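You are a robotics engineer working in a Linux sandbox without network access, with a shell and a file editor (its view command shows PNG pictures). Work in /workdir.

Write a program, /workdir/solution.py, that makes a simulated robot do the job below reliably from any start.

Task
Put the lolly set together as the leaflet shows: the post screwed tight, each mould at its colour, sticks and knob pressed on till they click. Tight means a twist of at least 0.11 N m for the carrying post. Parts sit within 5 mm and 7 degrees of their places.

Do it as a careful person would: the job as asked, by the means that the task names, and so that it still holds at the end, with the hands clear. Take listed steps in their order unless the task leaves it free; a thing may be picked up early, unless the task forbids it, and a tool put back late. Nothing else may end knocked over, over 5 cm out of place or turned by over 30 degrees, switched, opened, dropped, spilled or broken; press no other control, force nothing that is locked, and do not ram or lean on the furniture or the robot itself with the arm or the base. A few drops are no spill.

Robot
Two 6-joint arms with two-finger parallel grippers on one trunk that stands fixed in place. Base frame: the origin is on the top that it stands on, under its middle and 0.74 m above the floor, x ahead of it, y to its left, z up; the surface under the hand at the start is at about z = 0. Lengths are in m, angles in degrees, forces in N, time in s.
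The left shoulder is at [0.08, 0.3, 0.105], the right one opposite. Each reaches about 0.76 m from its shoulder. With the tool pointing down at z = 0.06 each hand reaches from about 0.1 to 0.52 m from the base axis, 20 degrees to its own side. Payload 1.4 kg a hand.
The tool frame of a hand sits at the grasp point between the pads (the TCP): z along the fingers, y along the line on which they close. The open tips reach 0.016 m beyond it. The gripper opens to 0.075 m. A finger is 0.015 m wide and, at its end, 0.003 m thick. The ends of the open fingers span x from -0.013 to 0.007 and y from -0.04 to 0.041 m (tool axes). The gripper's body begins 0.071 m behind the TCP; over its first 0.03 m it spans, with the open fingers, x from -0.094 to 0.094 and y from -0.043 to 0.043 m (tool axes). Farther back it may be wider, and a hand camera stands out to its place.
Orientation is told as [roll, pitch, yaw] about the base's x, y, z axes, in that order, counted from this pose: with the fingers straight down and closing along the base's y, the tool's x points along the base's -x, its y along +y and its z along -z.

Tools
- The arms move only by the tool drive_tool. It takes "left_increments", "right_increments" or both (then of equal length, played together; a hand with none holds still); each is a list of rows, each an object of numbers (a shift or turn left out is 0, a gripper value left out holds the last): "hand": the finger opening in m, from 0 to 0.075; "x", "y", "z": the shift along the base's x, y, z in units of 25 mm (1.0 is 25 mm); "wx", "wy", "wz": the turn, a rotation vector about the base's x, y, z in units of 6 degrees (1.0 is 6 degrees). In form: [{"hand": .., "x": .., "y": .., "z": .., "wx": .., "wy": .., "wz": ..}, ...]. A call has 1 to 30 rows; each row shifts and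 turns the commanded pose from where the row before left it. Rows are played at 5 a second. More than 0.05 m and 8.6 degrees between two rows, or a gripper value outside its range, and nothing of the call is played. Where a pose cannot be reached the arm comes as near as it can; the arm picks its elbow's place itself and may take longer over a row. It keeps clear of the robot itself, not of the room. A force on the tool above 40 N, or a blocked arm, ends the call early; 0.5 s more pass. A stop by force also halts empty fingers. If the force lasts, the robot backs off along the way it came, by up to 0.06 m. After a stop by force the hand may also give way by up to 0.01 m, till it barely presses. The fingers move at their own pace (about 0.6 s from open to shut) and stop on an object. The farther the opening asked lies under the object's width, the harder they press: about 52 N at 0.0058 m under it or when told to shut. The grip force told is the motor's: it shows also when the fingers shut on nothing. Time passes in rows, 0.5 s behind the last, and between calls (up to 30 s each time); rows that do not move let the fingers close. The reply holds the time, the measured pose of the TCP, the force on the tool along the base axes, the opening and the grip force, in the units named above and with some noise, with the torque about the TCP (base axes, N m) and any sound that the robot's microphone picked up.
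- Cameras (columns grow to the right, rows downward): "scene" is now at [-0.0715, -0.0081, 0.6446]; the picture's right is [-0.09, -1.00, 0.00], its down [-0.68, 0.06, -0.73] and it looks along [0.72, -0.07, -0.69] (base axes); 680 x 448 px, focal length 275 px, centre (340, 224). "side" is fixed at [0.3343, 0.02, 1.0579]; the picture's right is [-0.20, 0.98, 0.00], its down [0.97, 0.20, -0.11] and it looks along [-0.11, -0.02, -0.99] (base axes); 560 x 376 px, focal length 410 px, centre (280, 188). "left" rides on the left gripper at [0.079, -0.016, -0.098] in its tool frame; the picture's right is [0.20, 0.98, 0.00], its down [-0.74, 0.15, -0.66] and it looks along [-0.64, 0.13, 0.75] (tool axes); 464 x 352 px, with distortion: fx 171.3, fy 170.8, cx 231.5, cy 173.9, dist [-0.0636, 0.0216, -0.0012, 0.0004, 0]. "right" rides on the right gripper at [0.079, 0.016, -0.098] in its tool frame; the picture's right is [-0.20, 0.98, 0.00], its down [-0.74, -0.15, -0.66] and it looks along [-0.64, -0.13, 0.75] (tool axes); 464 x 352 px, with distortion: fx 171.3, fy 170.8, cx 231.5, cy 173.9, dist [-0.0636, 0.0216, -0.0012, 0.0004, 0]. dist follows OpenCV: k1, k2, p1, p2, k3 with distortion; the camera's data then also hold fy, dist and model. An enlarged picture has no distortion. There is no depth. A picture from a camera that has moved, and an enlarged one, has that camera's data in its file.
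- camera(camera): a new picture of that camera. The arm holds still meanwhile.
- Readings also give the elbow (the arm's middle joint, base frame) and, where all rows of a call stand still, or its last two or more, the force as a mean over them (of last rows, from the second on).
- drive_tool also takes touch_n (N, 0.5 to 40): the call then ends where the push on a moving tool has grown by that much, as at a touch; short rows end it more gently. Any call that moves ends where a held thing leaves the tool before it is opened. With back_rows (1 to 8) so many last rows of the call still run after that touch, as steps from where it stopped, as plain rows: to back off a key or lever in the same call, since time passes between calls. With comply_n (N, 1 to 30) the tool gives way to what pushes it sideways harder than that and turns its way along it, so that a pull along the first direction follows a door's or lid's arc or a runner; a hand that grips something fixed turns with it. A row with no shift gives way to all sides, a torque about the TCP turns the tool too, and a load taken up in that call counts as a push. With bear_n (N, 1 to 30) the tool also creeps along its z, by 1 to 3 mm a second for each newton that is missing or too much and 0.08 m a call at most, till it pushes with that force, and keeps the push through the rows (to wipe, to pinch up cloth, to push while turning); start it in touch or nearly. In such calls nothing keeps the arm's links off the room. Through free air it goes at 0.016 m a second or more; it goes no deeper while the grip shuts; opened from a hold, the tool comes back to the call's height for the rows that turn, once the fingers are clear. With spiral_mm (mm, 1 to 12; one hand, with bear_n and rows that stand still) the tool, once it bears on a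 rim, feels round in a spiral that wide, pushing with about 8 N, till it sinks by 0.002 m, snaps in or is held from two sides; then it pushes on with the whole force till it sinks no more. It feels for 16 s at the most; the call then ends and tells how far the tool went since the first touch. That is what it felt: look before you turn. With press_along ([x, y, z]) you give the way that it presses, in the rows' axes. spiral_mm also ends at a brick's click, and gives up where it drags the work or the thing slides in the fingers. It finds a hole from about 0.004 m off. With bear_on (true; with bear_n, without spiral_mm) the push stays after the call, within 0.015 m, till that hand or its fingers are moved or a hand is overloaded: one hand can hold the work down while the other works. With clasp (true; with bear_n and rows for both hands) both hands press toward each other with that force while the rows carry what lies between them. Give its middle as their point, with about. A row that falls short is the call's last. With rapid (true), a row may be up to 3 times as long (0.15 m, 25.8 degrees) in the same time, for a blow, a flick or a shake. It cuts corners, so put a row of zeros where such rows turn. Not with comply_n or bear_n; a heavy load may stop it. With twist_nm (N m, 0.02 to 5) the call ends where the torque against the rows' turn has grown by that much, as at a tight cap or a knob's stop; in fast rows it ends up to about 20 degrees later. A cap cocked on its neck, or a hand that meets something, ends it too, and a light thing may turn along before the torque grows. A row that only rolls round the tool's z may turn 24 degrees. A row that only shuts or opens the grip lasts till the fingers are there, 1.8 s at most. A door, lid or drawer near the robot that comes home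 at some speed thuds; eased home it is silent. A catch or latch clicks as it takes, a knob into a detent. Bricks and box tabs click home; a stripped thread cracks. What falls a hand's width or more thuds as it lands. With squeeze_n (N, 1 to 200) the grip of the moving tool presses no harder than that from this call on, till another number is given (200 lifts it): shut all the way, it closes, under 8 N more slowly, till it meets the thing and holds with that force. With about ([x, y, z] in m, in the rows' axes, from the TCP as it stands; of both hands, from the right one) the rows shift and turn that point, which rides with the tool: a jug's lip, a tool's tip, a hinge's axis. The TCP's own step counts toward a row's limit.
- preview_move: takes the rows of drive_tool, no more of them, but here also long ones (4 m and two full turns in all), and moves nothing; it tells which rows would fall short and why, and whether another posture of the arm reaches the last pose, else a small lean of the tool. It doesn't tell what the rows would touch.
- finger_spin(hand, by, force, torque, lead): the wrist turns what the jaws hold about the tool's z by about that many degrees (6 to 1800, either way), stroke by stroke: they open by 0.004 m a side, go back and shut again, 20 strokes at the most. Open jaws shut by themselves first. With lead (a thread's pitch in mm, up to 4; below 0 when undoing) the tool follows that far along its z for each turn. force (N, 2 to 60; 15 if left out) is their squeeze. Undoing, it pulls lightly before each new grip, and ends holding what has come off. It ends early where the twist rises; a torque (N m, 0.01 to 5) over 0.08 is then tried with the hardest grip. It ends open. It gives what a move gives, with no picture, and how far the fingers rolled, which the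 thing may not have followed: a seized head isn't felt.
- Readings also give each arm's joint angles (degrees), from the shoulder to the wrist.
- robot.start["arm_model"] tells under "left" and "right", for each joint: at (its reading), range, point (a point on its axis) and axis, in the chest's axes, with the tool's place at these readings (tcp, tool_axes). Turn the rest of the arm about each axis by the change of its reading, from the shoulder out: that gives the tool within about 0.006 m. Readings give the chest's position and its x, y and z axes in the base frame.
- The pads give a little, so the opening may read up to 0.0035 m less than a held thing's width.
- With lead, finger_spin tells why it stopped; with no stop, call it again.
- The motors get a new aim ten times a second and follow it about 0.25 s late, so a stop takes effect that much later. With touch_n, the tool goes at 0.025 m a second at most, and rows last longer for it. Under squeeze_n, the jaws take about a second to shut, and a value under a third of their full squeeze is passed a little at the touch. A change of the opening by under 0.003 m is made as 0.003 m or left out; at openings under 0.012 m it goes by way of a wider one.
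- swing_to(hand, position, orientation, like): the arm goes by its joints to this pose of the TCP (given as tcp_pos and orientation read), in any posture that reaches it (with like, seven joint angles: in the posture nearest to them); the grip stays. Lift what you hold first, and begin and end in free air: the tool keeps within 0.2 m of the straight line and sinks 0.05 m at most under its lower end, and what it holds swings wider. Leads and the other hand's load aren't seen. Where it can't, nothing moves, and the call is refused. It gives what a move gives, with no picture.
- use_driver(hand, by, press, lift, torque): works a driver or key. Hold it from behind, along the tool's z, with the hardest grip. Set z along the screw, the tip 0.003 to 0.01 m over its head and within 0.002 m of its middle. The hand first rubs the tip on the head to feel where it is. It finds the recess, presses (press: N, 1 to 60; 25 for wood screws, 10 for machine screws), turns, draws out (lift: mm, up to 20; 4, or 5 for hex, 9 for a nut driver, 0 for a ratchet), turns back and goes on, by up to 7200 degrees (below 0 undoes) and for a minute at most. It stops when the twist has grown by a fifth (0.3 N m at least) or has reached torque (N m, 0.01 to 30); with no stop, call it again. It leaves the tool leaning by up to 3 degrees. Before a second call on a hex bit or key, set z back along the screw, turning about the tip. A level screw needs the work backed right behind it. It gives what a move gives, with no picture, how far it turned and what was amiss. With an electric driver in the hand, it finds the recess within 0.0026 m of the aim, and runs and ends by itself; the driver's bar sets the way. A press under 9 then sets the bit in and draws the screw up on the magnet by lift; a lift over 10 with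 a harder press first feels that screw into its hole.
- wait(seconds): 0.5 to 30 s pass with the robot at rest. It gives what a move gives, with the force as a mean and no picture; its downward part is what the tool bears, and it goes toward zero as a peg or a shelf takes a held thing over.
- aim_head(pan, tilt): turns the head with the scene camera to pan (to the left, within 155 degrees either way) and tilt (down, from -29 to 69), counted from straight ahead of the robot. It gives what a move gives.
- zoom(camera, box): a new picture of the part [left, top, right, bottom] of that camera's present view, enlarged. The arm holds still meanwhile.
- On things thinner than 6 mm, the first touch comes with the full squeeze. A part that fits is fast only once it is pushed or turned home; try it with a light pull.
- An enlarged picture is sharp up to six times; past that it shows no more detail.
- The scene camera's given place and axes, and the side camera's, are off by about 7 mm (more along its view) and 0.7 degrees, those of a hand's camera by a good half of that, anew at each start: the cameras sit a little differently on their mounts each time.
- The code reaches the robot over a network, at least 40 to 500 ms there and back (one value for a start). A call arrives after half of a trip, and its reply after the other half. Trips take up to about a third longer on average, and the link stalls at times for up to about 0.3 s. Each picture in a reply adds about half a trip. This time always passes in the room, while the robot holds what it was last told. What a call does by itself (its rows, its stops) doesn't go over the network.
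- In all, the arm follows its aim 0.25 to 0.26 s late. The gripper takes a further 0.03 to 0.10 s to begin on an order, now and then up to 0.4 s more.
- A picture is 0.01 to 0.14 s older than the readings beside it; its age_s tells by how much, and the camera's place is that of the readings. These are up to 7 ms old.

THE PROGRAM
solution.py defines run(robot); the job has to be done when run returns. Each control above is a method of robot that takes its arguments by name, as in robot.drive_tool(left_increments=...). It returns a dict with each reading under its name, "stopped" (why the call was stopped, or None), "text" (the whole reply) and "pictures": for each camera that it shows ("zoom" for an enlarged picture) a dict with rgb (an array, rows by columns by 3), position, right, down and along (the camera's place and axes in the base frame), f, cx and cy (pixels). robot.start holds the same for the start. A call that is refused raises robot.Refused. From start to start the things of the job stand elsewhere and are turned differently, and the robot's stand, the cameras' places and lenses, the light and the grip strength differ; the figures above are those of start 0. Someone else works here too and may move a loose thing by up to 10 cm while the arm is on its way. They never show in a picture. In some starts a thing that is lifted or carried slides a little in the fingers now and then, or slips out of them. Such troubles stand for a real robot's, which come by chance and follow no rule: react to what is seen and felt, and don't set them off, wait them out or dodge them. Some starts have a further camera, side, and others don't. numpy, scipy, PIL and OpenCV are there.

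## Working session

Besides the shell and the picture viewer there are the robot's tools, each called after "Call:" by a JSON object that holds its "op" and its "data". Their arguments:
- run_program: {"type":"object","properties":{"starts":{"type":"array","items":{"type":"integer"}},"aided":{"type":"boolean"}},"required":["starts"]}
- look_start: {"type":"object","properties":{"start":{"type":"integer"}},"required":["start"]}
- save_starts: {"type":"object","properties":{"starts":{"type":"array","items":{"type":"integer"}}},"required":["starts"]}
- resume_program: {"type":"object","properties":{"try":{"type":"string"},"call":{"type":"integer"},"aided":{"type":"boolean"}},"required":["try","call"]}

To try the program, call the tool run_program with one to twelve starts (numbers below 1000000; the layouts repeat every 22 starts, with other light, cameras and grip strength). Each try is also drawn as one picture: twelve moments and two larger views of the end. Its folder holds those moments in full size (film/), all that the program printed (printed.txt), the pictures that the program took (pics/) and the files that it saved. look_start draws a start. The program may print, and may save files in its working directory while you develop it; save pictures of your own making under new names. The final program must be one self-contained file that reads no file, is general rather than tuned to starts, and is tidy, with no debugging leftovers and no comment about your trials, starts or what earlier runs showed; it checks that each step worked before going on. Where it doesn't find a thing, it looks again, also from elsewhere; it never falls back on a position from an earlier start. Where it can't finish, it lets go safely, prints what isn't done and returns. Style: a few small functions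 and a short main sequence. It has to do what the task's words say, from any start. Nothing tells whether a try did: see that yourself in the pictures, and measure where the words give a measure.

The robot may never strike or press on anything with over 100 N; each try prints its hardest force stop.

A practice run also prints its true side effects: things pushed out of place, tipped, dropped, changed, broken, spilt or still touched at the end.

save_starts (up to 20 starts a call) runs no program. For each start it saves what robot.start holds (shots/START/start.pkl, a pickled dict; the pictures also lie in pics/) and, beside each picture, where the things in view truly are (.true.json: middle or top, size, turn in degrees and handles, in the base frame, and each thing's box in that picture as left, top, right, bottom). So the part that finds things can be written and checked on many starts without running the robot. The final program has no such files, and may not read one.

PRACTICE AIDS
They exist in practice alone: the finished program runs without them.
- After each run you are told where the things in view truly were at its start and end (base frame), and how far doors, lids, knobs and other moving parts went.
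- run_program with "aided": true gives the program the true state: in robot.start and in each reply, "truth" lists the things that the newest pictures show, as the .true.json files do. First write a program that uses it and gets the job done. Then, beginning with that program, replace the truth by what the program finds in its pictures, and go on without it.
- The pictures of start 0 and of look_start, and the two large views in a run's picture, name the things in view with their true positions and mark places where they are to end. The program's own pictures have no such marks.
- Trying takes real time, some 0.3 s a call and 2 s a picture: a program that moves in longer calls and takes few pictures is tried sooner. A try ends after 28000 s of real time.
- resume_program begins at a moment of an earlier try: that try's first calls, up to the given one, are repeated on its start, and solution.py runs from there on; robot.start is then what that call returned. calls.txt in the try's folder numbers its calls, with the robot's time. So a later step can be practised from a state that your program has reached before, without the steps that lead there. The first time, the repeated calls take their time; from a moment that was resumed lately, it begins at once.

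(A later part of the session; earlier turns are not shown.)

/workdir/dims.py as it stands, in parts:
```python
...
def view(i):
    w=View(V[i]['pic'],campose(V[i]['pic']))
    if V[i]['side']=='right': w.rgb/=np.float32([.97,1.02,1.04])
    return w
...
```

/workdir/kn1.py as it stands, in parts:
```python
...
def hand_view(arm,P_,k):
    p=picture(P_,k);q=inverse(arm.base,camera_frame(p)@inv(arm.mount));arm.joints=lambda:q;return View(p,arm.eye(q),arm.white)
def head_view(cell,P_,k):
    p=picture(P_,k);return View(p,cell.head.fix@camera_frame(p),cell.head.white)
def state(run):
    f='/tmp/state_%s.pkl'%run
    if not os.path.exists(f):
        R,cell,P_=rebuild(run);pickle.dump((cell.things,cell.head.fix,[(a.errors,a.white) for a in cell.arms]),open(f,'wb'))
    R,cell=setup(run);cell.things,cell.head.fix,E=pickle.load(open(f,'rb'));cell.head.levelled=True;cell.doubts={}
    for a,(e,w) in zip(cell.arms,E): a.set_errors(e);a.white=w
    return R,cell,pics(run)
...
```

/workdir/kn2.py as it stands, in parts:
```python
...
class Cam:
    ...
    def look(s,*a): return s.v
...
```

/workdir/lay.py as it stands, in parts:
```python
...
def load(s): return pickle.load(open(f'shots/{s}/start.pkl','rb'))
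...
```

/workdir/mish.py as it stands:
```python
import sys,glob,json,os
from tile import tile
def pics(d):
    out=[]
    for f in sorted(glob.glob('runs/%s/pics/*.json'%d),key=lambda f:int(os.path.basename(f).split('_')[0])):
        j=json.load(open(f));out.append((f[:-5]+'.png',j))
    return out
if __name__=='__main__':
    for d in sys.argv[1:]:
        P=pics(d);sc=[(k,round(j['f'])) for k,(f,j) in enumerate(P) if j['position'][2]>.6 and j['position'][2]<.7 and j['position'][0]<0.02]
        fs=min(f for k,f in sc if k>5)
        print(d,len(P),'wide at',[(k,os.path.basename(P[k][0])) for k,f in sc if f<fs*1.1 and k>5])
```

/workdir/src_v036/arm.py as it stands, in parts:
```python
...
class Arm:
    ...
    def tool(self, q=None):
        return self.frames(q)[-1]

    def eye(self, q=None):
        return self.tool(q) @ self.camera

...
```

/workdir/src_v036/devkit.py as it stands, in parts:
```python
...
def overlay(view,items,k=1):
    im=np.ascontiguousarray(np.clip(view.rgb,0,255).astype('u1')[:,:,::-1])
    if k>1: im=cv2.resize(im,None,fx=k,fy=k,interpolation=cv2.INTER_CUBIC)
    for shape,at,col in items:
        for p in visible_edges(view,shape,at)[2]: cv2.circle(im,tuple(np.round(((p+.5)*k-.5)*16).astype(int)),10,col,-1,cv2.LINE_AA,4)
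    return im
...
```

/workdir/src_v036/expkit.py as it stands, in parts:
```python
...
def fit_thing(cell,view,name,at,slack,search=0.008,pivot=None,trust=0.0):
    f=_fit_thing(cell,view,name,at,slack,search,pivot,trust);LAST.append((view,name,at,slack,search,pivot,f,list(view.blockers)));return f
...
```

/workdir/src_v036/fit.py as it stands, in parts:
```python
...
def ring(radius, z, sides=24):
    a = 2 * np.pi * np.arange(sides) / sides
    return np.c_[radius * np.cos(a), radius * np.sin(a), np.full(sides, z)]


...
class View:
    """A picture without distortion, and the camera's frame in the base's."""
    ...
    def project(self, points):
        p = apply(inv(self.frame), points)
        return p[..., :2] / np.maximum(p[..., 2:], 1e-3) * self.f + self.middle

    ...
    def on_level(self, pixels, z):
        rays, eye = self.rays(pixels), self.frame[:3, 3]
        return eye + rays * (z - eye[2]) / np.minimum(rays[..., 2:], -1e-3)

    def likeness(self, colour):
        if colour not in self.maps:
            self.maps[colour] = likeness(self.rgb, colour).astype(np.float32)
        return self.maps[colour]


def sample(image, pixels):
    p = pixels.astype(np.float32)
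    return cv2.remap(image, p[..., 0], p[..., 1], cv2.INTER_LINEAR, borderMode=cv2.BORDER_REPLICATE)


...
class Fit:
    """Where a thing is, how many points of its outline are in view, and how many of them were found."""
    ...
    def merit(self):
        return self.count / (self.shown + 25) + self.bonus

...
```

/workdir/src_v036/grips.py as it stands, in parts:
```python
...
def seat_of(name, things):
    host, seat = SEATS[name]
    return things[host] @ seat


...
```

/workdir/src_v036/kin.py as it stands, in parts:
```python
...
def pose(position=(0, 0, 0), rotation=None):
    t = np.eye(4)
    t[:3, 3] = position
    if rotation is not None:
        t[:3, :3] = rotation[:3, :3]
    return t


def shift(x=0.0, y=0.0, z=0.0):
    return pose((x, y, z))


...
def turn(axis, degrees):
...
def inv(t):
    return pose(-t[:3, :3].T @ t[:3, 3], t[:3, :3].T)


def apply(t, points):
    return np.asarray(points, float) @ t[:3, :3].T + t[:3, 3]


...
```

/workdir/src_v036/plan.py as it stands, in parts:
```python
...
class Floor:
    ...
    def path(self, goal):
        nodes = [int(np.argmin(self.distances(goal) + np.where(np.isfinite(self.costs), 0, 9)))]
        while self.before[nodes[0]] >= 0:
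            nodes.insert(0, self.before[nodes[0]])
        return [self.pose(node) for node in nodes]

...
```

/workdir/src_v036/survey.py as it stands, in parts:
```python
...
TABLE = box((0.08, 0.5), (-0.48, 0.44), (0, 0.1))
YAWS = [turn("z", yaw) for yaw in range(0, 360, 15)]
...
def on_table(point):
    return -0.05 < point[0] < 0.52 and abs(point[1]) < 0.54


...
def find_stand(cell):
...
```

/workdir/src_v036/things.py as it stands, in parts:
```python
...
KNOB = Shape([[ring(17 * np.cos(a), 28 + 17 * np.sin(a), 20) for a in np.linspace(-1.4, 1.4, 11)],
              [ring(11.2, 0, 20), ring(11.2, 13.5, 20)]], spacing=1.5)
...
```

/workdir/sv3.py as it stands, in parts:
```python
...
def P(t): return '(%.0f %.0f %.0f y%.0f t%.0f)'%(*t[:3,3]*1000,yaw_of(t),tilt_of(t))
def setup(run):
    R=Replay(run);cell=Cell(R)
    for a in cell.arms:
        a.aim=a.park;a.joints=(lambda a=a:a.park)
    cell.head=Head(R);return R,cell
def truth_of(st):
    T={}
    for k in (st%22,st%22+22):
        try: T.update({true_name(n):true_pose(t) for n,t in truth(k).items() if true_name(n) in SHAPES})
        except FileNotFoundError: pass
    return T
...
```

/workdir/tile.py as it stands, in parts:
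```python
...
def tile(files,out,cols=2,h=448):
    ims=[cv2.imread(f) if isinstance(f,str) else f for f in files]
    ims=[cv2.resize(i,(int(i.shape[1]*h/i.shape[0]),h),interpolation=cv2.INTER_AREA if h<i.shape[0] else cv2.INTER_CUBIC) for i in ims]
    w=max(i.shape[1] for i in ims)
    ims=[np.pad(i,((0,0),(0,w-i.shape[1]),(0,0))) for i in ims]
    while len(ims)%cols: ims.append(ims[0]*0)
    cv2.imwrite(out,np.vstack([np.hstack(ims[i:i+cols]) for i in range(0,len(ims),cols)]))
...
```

View /tmp/m1.png

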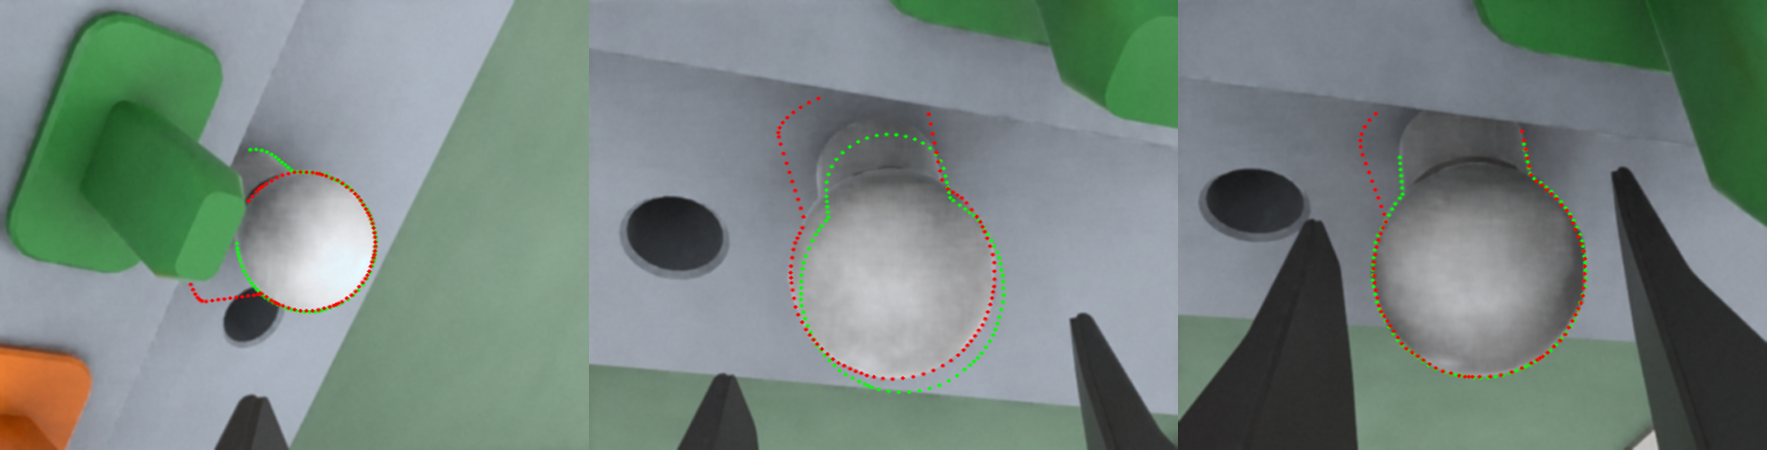

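```bash
cd /workdir && cat > kn3.py <<'E'
from kn1 import *
R,cell,P_=state('036_start291');arm=cell.arms[1]
cell.things['post']=seat_of('post',cell.things);cell.seated=['post'];del cell.things['knob']
BALL=np.array([0,0,.028])
def attitudes(ball):
    return [pose(ball)@r@pose(-BALL) for r in [np.eye(4)]+[y@turn('x',t) for t in (78,) for y in YAWS]]
arm.reply=dict(arm.reply,right_width=.05)
ims=[]
for k,ball in ((90,(.379,-.3335,.06)),(91,(.378,-.332,.062)),(92,(.378,-.332,.062)),(93,None),(95,None)):
    v=hand_view(arm,P_,k)
    if k==92: held=inv(arm.tool())@shift(.378,-.332,.034)
    if ball is None: arm.reply['right_width']=.033;ball=apply(arm.tool()@held,BALL)
    A=attitudes(ball)
    if k==95: A=[arm.tool()@inv(t93)@a for a in A93]
    if k==93: t93,A93=arm.tool(),A
    t=time.time();F=[fit_thing(cell,v,'knob',a,(2,2,2,5,5,5),.004,pose(ball),trust=.3) for a in A]
    print(k,'%.1fs'%(time.time()-t),' '.join('%.2f/%.2f'%(f.share,f.merit()) for f in F))
    b=max(F,key=Fit.merit);print('   ',P(b.at),P(F[0].at))
    ims.append(overlay(v,[(KNOB,F[0].at,(0,255,0)),(KNOB,max(F[1:],key=Fit.merit).at,(0,0,255))]))
tile(ims,'/tmp/m1.png',3,450)
E
python kn3.py; grep -h "fit hand.* knob" runs/03[45]_*/log.txt | awk '{for(i=1;i<=NF;i++) if($i=="share") print $4,$(i+1)}' | sort | uniq -c | awk '{printf "%s:%s x%s, ",$2,$3,$1}'
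```

```text
90 0.4s 0.93/0.70 0.57/0.45 0.61/0.49 0.66/0.52 0.70/0.54 0.81/0.62 0.94/0.71 0.86/0.66 0.89/0.67 0.78/0.60 0.70/0.54 0.80/0.60 0.78/0.60 0.64/0.52 0.63/0.50 0.43/0.34 0.74/0.58 0.70/0.53 0.60/0.46 0.61/0.48 0.62/0.49 0.63/0.50 0.65/0.52 0.57/0.46 0.55/0.43
    (352 -325 55 y73 t79) (378 -333 32 y-1 t0)
91 0.5s 0.94/0.71 0.65/0.52 0.66/0.52 0.60/0.48 0.64/0.51 0.68/0.54 0.74/0.58 0.76/0.59 0.79/0.61 0.79/0.62 0.71/0.57 0.65/0.53 0.67/0.54 0.65/0.53 0.61/0.48 0.67/0.53 0.71/0.57 0.69/0.56 0.68/0.54 0.72/0.57 0.77/0.60 0.74/0.58 0.76/0.61 0.46/0.37 0.68/0.55
    (378 -333 33 y1 t0) (378 -333 33 y1 t0)
92 0.5s 0.93/0.73 0.78/0.60 0.76/0.58 0.69/0.53 0.77/0.59 0.76/0.58 0.75/0.58 0.79/0.61 0.82/0.64 0.78/0.60 0.68/0.54 0.71/0.56 0.70/0.57 0.70/0.56 0.75/0.59 0.76/0.59 0.74/0.58 0.76/0.60 0.74/0.58 0.83/0.64 0.96/0.73 0.95/0.72 0.77/0.60 0.78/0.62 0.85/0.66
    (378 -332 34 y-0 t1) (378 -332 34 y-0 t1)
93 0.4s 0.94/0.72 0.67/0.51 0.70/0.50 0.61/0.45 0.60/0.46 0.61/0.47 0.58/0.45 0.54/0.41 0.57/0.43 0.58/0.44 0.52/0.40 0.50/0.39 0.55/0.42 0.63/0.47 0.79/0.58 0.63/0.46 0.74/0.54 0.82/0.58 0.89/0.63 0.81/0.56 0.92/0.64 0.85/0.58 0.78/0.55 0.80/0.58 0.84/0.61
    (382 -333 72 y1 t1) (382 -333 72 y1 t1)
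95 0.4s 0.96/0.73 0.80/0.60 0.69/0.50 0.64/0.47 0.61/0.46 0.61/0.47 0.54/0.41 0.53/0.41 0.54/0.41 0.56/0.42 0.47/0.36 0.55/0.43 0.54/0.42 0.58/0.44 0.68/0.49 0.72/0.51 0.82/0.60 0.89/0.63 0.89/0.63 0.89/0.62 0.98/0.68 0.94/0.64 0.86/0.60 0.89/0.64 0.91/0.66
    (349 -49 221 y-64 t92) (349 -49 221 y-64 t92)
hand1:0.00 x1, hand1:0.80 x1, hand1:0.83 x1, hand1:0.85 x3, hand1:0.86 x2, hand1:0.87 x6, hand1:0.88 x9, hand1:0.89 x10, hand1:0.90 x15, hand1:0.91 x15, hand1:0.92 x31, hand1:0.93 x30, hand1:0.94 x52, hand1:0.95 x53, hand1:0.96 x54, hand1:0.97 x58, hand1:0.98 x51, hand1:0.99 x55, hand1:1.00 x59, hand21:0.81 x1, hand21:0.82 x1, hand21:0.83 x1, hand3:0.86 x1, hand5:0.79 x1, 
```

View /tmp/m1.png

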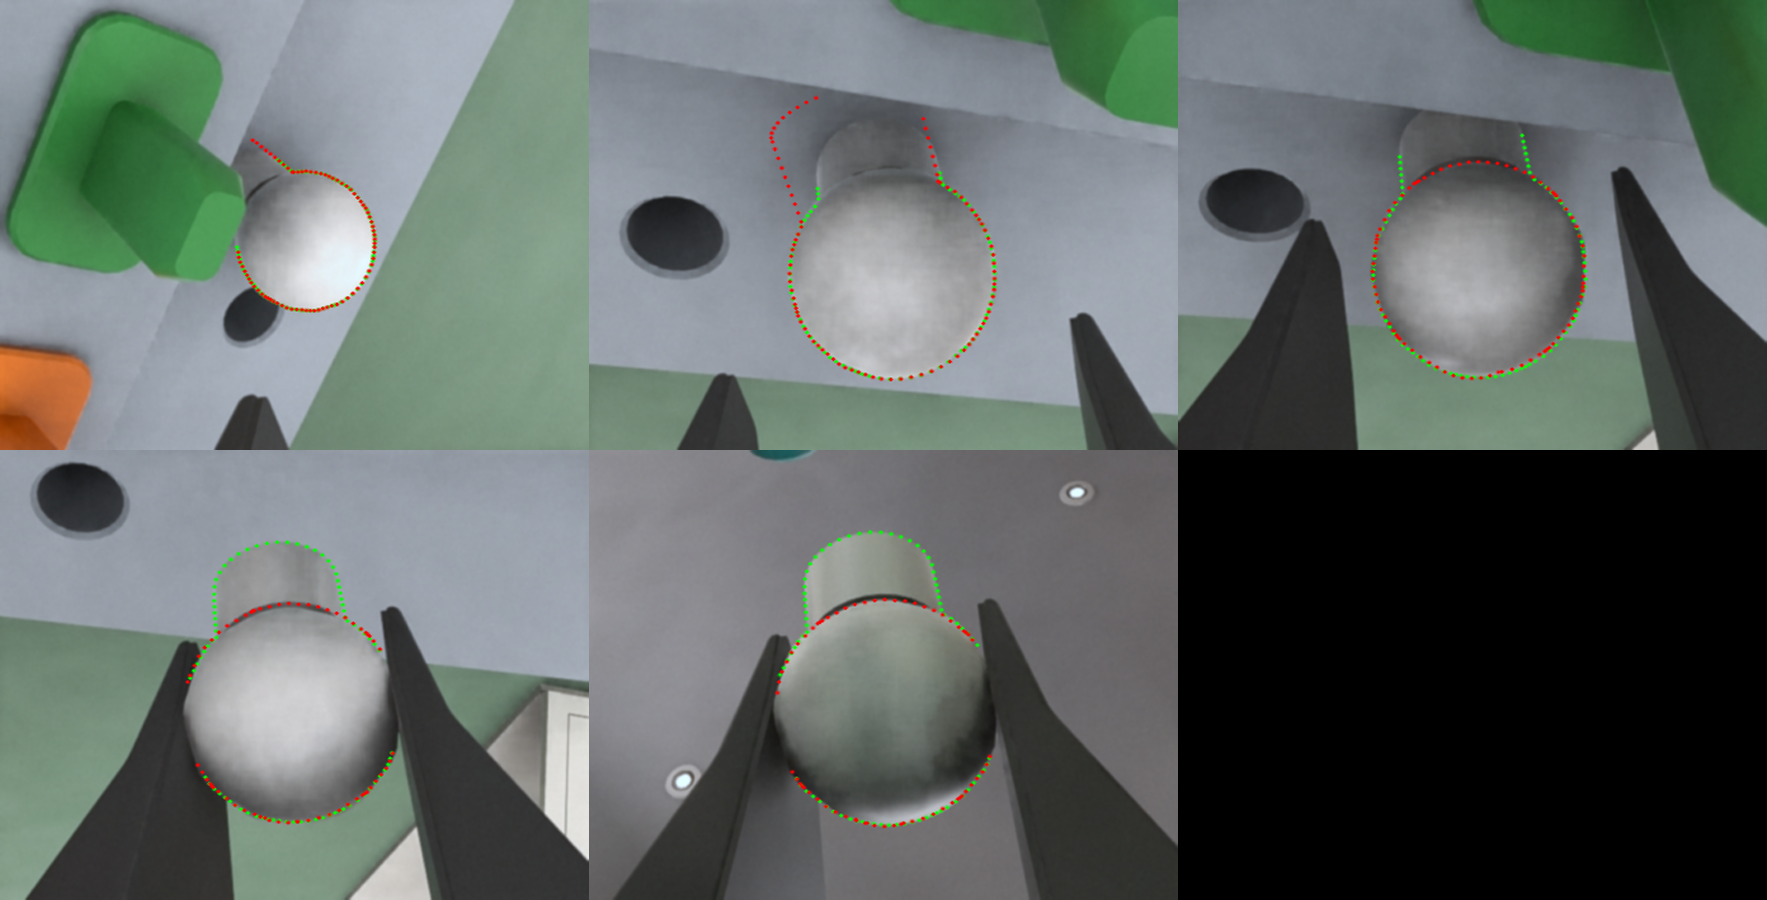

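```bash
cd /workdir && nproc && cat > kn4.py <<'E'
from kn1 import *
def circles_of(view):
    radius = 0.017 * view.f / np.linalg.norm(view.on_level(view.middle, 0.04) - view.frame[:3, 3])
    pale = np.clip(view.rgb.min(2), 0, 255).astype(np.uint8)
    circles = cv2.HoughCircles(pale, cv2.HOUGH_GRADIENT, 1, radius, param1=50, param2=8,minRadius=int(0.7 * radius), maxRadius=int(1.4 * radius) + 1)
    return radius,[p for p in (circles[0] if circles is not None else []) if on_table(view.on_level(p[:2], 0.04))]
def info(view,ball):
    px=view.project(np.array(ball));r,C=circles_of(view);W=view.likeness('white')
    old=[p for p in C if W[int(p[1]),int(p[0])]>.4]
    def inner(p): return sample(W,(p[:2]+ring(.55*p[2],0,12)[:,:2])[None])[0]
    def rank(L): return next((k for k,p in enumerate(L) if np.linalg.norm(p[:2]-px)<r*.8),None),len(L)
    new=[p for p in old if inner(p).min()>.5*inner(p).max()]
    me=[p for p in C if np.linalg.norm(p[:2]-px)<r*.8]
    return 'old',rank(old),'new',rank(new),[(round(float(inner(p).min()),2),round(float(inner(p).max()),2),round(float(p[2]/r),2)) for p in me]
for run,L in (('036_start291',((74,(.378,-.332,.062)),(9,(.399,-.277,.062)),(100,(.375,-.02,.051)))),('036_start290',((66,(.42,-.285,.062)),(9,(.437,-.247,.062))))):
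    R,cell,P_=state(run)
    for k,b in L: print(run,k,info(head_view(cell,P_,k),b))
R,cell,P_=state('036_start291');print(info(hand_view(cell.arms[1],P_,89),(.378,-.332,.062)))
for d in sorted(glob.glob('runs/03[456]_*')):
    run=os.path.basename(d);R,cell=setup(run);T=truth_of(R.st);find_stand(cell)
    off=(cell.things['stand']-T['stand'])[:3,3];print(run,info(cell.head.look(TABLE,0),apply(T['knob'],(0,0,.028))+off))
E
python kn4.py
```

```text
2
036_start291 74 ('old', (9, 24), 'new', (6, 19), [(0.77, 1.0, 0.81)])
036_start291 9 ('old', (6, 21), 'new', (4, 16), [(0.75, 1.0, 0.91)])
036_start291 100 ('old', (2, 26), 'new', (None, 17), [(0.34, 1.0, 1.35)])
036_start290 66 ('old', (11, 36), 'new', (None, 21), [(0.36, 1.0, 1.11)])
036_start290 9 ('old', (10, 31), 'new', (None, 20), [(0.28, 1.0, 1.35)])
('old', (0, 6), 'new', (0, 5), [(0.56, 1.0, 1.27)])
034_start242 ('old', (2, 26), 'new', (None, 15), [(0.19, 1.0, 1.35), (0.23, 0.98, 1.35)])
034_start243 ('old', (2, 25), 'new', (None, 15), [(0.22, 1.0, 1.35)])
034_start244 ('old', (0, 19), 'new', (0, 17), [(0.87, 1.0, 0.85)])
034_start245 ('old', (8, 19), 'new', (None, 16), [(0.43, 1.0, 0.99)])
034_start246 ('old', (1, 33), 'new', (0, 25), [(0.71, 1.0, 0.87)])
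034_start247 ('old', (0, 22), 'new', (0, 18), [(0.66, 1.0, 0.91)])
034_start248 ('old', (0, 13), 'new', (0, 11), [(0.65, 1.0, 0.96)])
034_start249 ('old', (4, 27), 'new', (3, 21), [(0.77, 1.0, 0.87)])
034_start250 ('old', (4, 24), 'new', (1, 16), [(0.83, 1.0, 0.88)])
034_start253 ('old', (5, 38), 'new', (3, 27), [(0.6, 1.0, 0.91)])
034_start254 ('old', (7, 23), 'new', (None, 13), [(0.5, 1.0, 0.96)])
034_start255 ('old', (1, 35), 'new', (0, 26), [(0.63, 0.96, 0.91)])
035_start251 ('old', (0, 20), 'new', (0, 17), [(0.73, 1.0, 0.8)])
035_start252 ('old', (1, 21), 'new', (0, 15), [(0.9, 1.0, 0.87)])
035_start256 ('old', (2, 30), 'new', (1, 22), [(0.69, 1.0, 0.8)])
035_start257 ('old', (11, 26), 'new', (9, 21), [(0.8, 1.0, 0.91)])
035_start258 ('old', (2, 25), 'new', (0, 17), [(0.81, 1.0, 0.8)])
035_start259 ('old', (0, 26), 'new', (0, 16), [(0.77, 1.0, 0.87)])
035_start260 ('old', (0, 24), 'new', (0, 20), [(0.88, 1.0, 0.81)])
035_start261 ('old', (0, 27), 'new', (0, 19), [(0.76, 1.0, 0.94)])
035_start262 ('old', (0, 27), 'new', (0, 17), [(0.72, 1.0, 0.89)])
035_start263 ('old', (10, 24), 'new', (8, 18), [(0.64, 1.0, 0.87)])
035_start267 ('old', (0, 26), 'new', (0, 15), [(0.82, 0.91, 0.81)])
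035_start277 ('old', (1, 26), 'new', (None, 17), [(0.43, 1.0, 1.04)])
036_start286 ('old', (6, 28), 'new', (None, 20), [(0.24, 1.0, 1.11)])
036_start287 ('old', (4, 26), 'new', (None, 17), [(0.22, 1.0, 1.35)])
036_start288 ('old', (3, 22), 'new', (1, 16), [(0.71, 1.0, 0.8)])
036_start289 ('old', (4, 24), 'new', (3, 20), [(0.87, 1.0, 0.84)])
036_start290 ('old', (15, 34), 'new', (None, 21), [(0.28, 1.0, 1.35)])
036_start291 ('old', (1, 18), 'new', (None, 14), [(0.48, 1.0, 1.05)])
036_start292 ('old', (6, 27), 'new', (4, 21), [(0.8, 1.0, 0.81)])
036_start293 ('old', (7, 29), 'new', (4, 20), [(0.77, 1.0, 0.79)])
036_start294 ('old', (6, 25), 'new', (4, 20), [(0.76, 1.0, 0.96)])
036_start295 ('old', (6, 34), 'new', (3, 22), [(0.65, 1.0, 0.87)])
036_start296 ('old', (6, 22), 'new', (6, 18), [(0.85, 1.0, 0.84)])
036_start297 ('old', (1, 45), 'new', (0, 30), [(0.68, 1.0, 0.95)])
```

```bash
cd /workdir && cat > kn5.py <<'E'
from kn1 import *
f='/tmp/knobviews.pkl'
if not os.path.exists(f):
    V=[]
    def add(tag,v,b): V.append((tag,v.rgb,v.f,v.middle,v.frame,np.array(b)))
    for run,L in (('036_start291',((74,(.378,-.332,.062)),(100,(.375,-.02,.051)))),('036_start290',((66,(.42,-.285,.062)),))):
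        R,cell,P_=state(run)
        for k,b in L: add(run+' %d'%k,head_view(cell,P_,k),b)
    R,cell,P_=state('036_start291');add('hand89',hand_view(cell.arms[1],P_,89),(.378,-.332,.062))
    for k in (103,107): add('hand%d'%k,hand_view(cell.arms[1 if k==103 else 0],P_,k),(.375,-.02,.051))
    for d in sorted(glob.glob('runs/03[456]_*')):
        run=os.path.basename(d);R,cell=setup(run);T=truth_of(R.st);find_stand(cell)
        add(run,cell.head.look(TABLE,0),apply(T['knob'],(0,0,.028))+(cell.things['stand']-T['stand'])[:3,3])
    pickle.dump(V,open(f,'wb'))
def views():
    for tag,rgb,f_,m,fr,b in pickle.load(open(f,'rb')):
        v=View(dict(rgb=rgb,f=f_,cx=m[0]+.5,cy=m[1]+.5),fr);v.rgb=rgb;yield tag,v,b
def discs(view,Q=25,K=1.0,A=.75,B=1.25):
    pixels=np.stack(np.meshgrid(*[np.arange(0,n,2.0) for n in view.size]),-1)
    places=view.on_level(pixels,0.05)
    radius=0.017*view.f/np.maximum(apply(inv(view.frame),places)[...,2:],.1)
    pale=view.likeness('white')
    middle,inner,outer=(np.array([sample(pale,pixels+k*radius*spoke) for spoke in ring(1,0,16)[:,:2]]) for k in (.35,A,B))
    score=np.percentile(np.abs(inner-outer),Q,axis=0)-K*np.abs(np.diff(inner,2,axis=0)).mean(0)*.5-K*.3*np.abs(middle-inner).mean(0)+.3*middle.min(0)
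    score=score.astype('f4');score[~((places[...,0]>-.05)&(places[...,0]<.52)&(np.abs(places[...,1])<.54))]=-9
    peaks=score==cv2.dilate(score,np.ones((9,9)))
    o=np.argsort(-score[peaks]);return pixels[peaks][o],score[peaks][o]
if __name__=='__main__':
  for kw in (dict(),dict(K=.5),dict(K=2),dict(Q=40),dict(Q=15),dict(A=.7,B=1.3)):
    out=[];t=time.time()
    for tag,v,b in views():
        px,sc=discs(v,**kw);r=.017*v.f/apply(inv(v.frame),b)[2];d=np.linalg.norm(px-v.project(b),axis=1)/r;k=np.flatnonzero(d<.8)
        out.append(str(k[0]) if len(k) else '-')
    print(kw,' '.join(out),'%.1f'%(time.time()-t))
E
python kn5.py
```

```text
Traceback (most recent call last):
  File "/workdir/kn5.py", line 10, in <module>
    for k in (103,107): add('hand%d'%k,hand_view(cell.arms[1 if k==103 else 0],P_,k),(.375,-.02,.051))
                                       ~~~~~~~~~^^^^^^^^^^^^^^^^^^^^^^^^^^^^^^^^^^^^
  File "/workdir/kn1.py", line 21, in hand_view
    p=picture(P_,k);q=inverse(arm.base,camera_frame(p)@inv(arm.mount));arm.joints=lambda:q;return View(p,arm.eye(q),arm.white)
                                                                                                         ~~~~~~~^^^
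  File "/workdir/src/arm.py", line 82, in eye
    return self.tool(q) @ self.camera
           ~~~~~~~~~^^^
  File "/workdir/src/arm.py", line 79, in tool
    return self.frames(q)[-1]
           ~~~~~~~~~~~^^^
  File "/workdir/src/arm.py", line 76, in frames
    return link_frames(self.foot, q + bent(q, self.errors))
                                      ~~~~^^^^^^^^^^^^^^^^
  File "/workdir/src/arm.py", line 24, in bent
    lean = np.radians(q[1:4].sum() - 180)
                      ~^^^^^
TypeError: 'NoneType' object is not subscriptable
```

```bash
cd /workdir && sed -i "s/cell.arms\[1 if k==103 else 0\]/cell.arms[1 if k==103 else 0 if k<0 else 1]/" kn5.py && sed -n 60,151p src/kin.py | grep -n "def inverse" -A28; python kn5.py
```

```text
67:def inverse(base, tool):
68-    """Joint angles for a pose of the tool; None where it lies beyond the arm's length."""
69-    centre = inv(base) @ tool @ inv(FLANGE)
70-    yaw = np.degrees(np.arctan2(centre[1, 3], centre[0, 3]))
71-    m = inv(SHOULDER) @ turn("z", -yaw) @ centre
72-    pitch = np.arctan2(m[0, 2], m[2, 2])
73-    x, z = m[0, 3] + WRIST_DROP * np.sin(pitch), m[2, 3] + WRIST_DROP * np.cos(pitch)
74-    fore = np.hypot(*FOREARM)
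75-    c = (x * x + z * z - UPPER_ARM ** 2 - fore ** 2) / (2 * UPPER_ARM * fore)
76-    if abs(c) >= 1:
77-        return None
78-    bend = np.arccos(c)
79-    lean = np.arctan2(x, z) - np.arctan2(fore * np.sin(bend), UPPER_ARM + fore * c)
80-    elbow = bend + np.arctan2(FOREARM[1], FOREARM[0])
81-    angles = [lean, elbow, pitch + np.pi - lean - elbow, np.arcsin(m[1, 2]), -np.arctan2(m[1, 0], m[1, 1])]
82-    return np.r_[yaw, wrap(np.degrees(angles))]
83-
84-
85-def margin(q):
86-    """Degrees that the joints keep from their ends."""
87-    return -90.0 if q is None else np.minimum(q - JOINT_RANGE[:, 0], JOINT_RANGE[:, 1] - q).min()
88-
89-
90-def read_pose(reply, side):
91-    r = Rotation.from_euler("xyz", reply[side + "_orientation"], degrees=True).as_matrix()
92-    return pose(reply[side + "_tcp_pos"], r @ DOWN[:3, :3])
{} 8 2 0 0 - 0 0 0 0 1 0 0 0 2 0 0 1 1 1 0 0 0 0 0 0 0 0 0 0 1 1 0 0 0 0 0 0 0 1 3 0 0 3.8
{'K': 0.5} 8 4 0 1 - 0 0 0 0 2 0 0 0 2 0 0 0 1 4 0 0 0 0 0 0 0 0 0 0 1 2 0 0 0 0 1 0 0 1 3 0 0 3.6
{'K': 2} 8 0 0 2 - 0 0 0 0 0 0 0 0 0 2 0 1 0 0 0 0 0 0 1 0 0 0 1 0 0 0 0 0 0 0 0 0 0 2 1 0 0 3.5
{'Q': 40} 12 3 0 5 - 1 3 3 2 2 1 1 6 3 4 4 4 3 7 0 3 4 2 4 0 0 3 4 3 4 4 1 3 8 0 7 1 5 4 4 0 1 3.6
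{'Q': 15} 5 3 0 0 - 0 0 0 0 0 0 0 0 0 0 0 0 0 0 0 0 0 0 0 0 0 0 0 0 0 0 0 0 0 0 0 0 0 0 1 0 0 3.6
{'A': 0.7, 'B': 1.3} 6 1 0 0 113 0 0 0 0 0 0 0 0 0 1 0 0 0 2 0 0 0 0 0 0 0 0 0 0 0 0 0 0 0 0 0 0 0 2 0 0 0 3.9
```

```bash
cd /workdir && cat > kn6.py <<'E'
from kn5 import *
for kw in (dict(Q=15,K=2,A=.7,B=1.3),dict(Q=10,K=2,A=.65,B=1.3),dict(Q=15,K=1.5,A=.6,B=1.3),dict(Q=15,K=3,A=.65,B=1.25)):
    out=[];ims=[]
    for tag,v,b in views():
        px,sc=discs(v,**kw);r=.017*v.f/apply(inv(v.frame),b)[2];d=np.linalg.norm(px-v.project(b),axis=1)/r;k=np.flatnonzero(d<.8)
        out.append(str(k[0]) if len(k) else '-')
        if len(ims)<6:
            im=overlay(v,[])
            for n,p in enumerate(px[:8]): cv2.circle(im,tuple(p.astype(int)),12,(0,0,255),1);cv2.putText(im,'%d %.2f'%(n,sc[n]),tuple(p.astype(int)+10),0,.4,(255,0,0),1)
            ims.append(im)
    print(kw,' '.join(out))
    if kw['K']==2 and kw['Q']==15: tile(ims,'/tmp/m1.png',3,448)
E
python kn6.py
```

```text
{'Q': 15, 'K': 2, 'A': 0.7, 'B': 1.3} 1 1 0 1 - 0 0 0 0 0 0 0 0 0 0 0 0 0 0 0 0 0 0 0 0 0 0 0 0 0 0 0 0 0 0 0 0 0 0 0 0 0
{'Q': 10, 'K': 2, 'A': 0.65, 'B': 1.3} 0 0 0 0 - 0 0 0 0 0 0 0 0 0 0 0 0 0 0 0 0 0 0 0 0 0 0 0 0 0 0 0 0 0 0 0 0 0 0 0 0 0
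{'Q': 15, 'K': 1.5, 'A': 0.6, 'B': 1.3} 0 0 0 0 19 0 0 0 0 0 0 0 0 0 0 0 0 0 0 0 0 0 0 0 0 0 0 0 0 0 0 0 0 0 0 0 0 0 0 0 0 0
{'Q': 15, 'K': 3, 'A': 0.65, 'B': 1.25} 1 1 0 0 - 0 0 0 0 0 0 0 0 0 0 0 0 0 0 0 0 0 0 0 0 0 0 0 0 0 0 0 0 0 0 0 0 0 0 0 0 0
```

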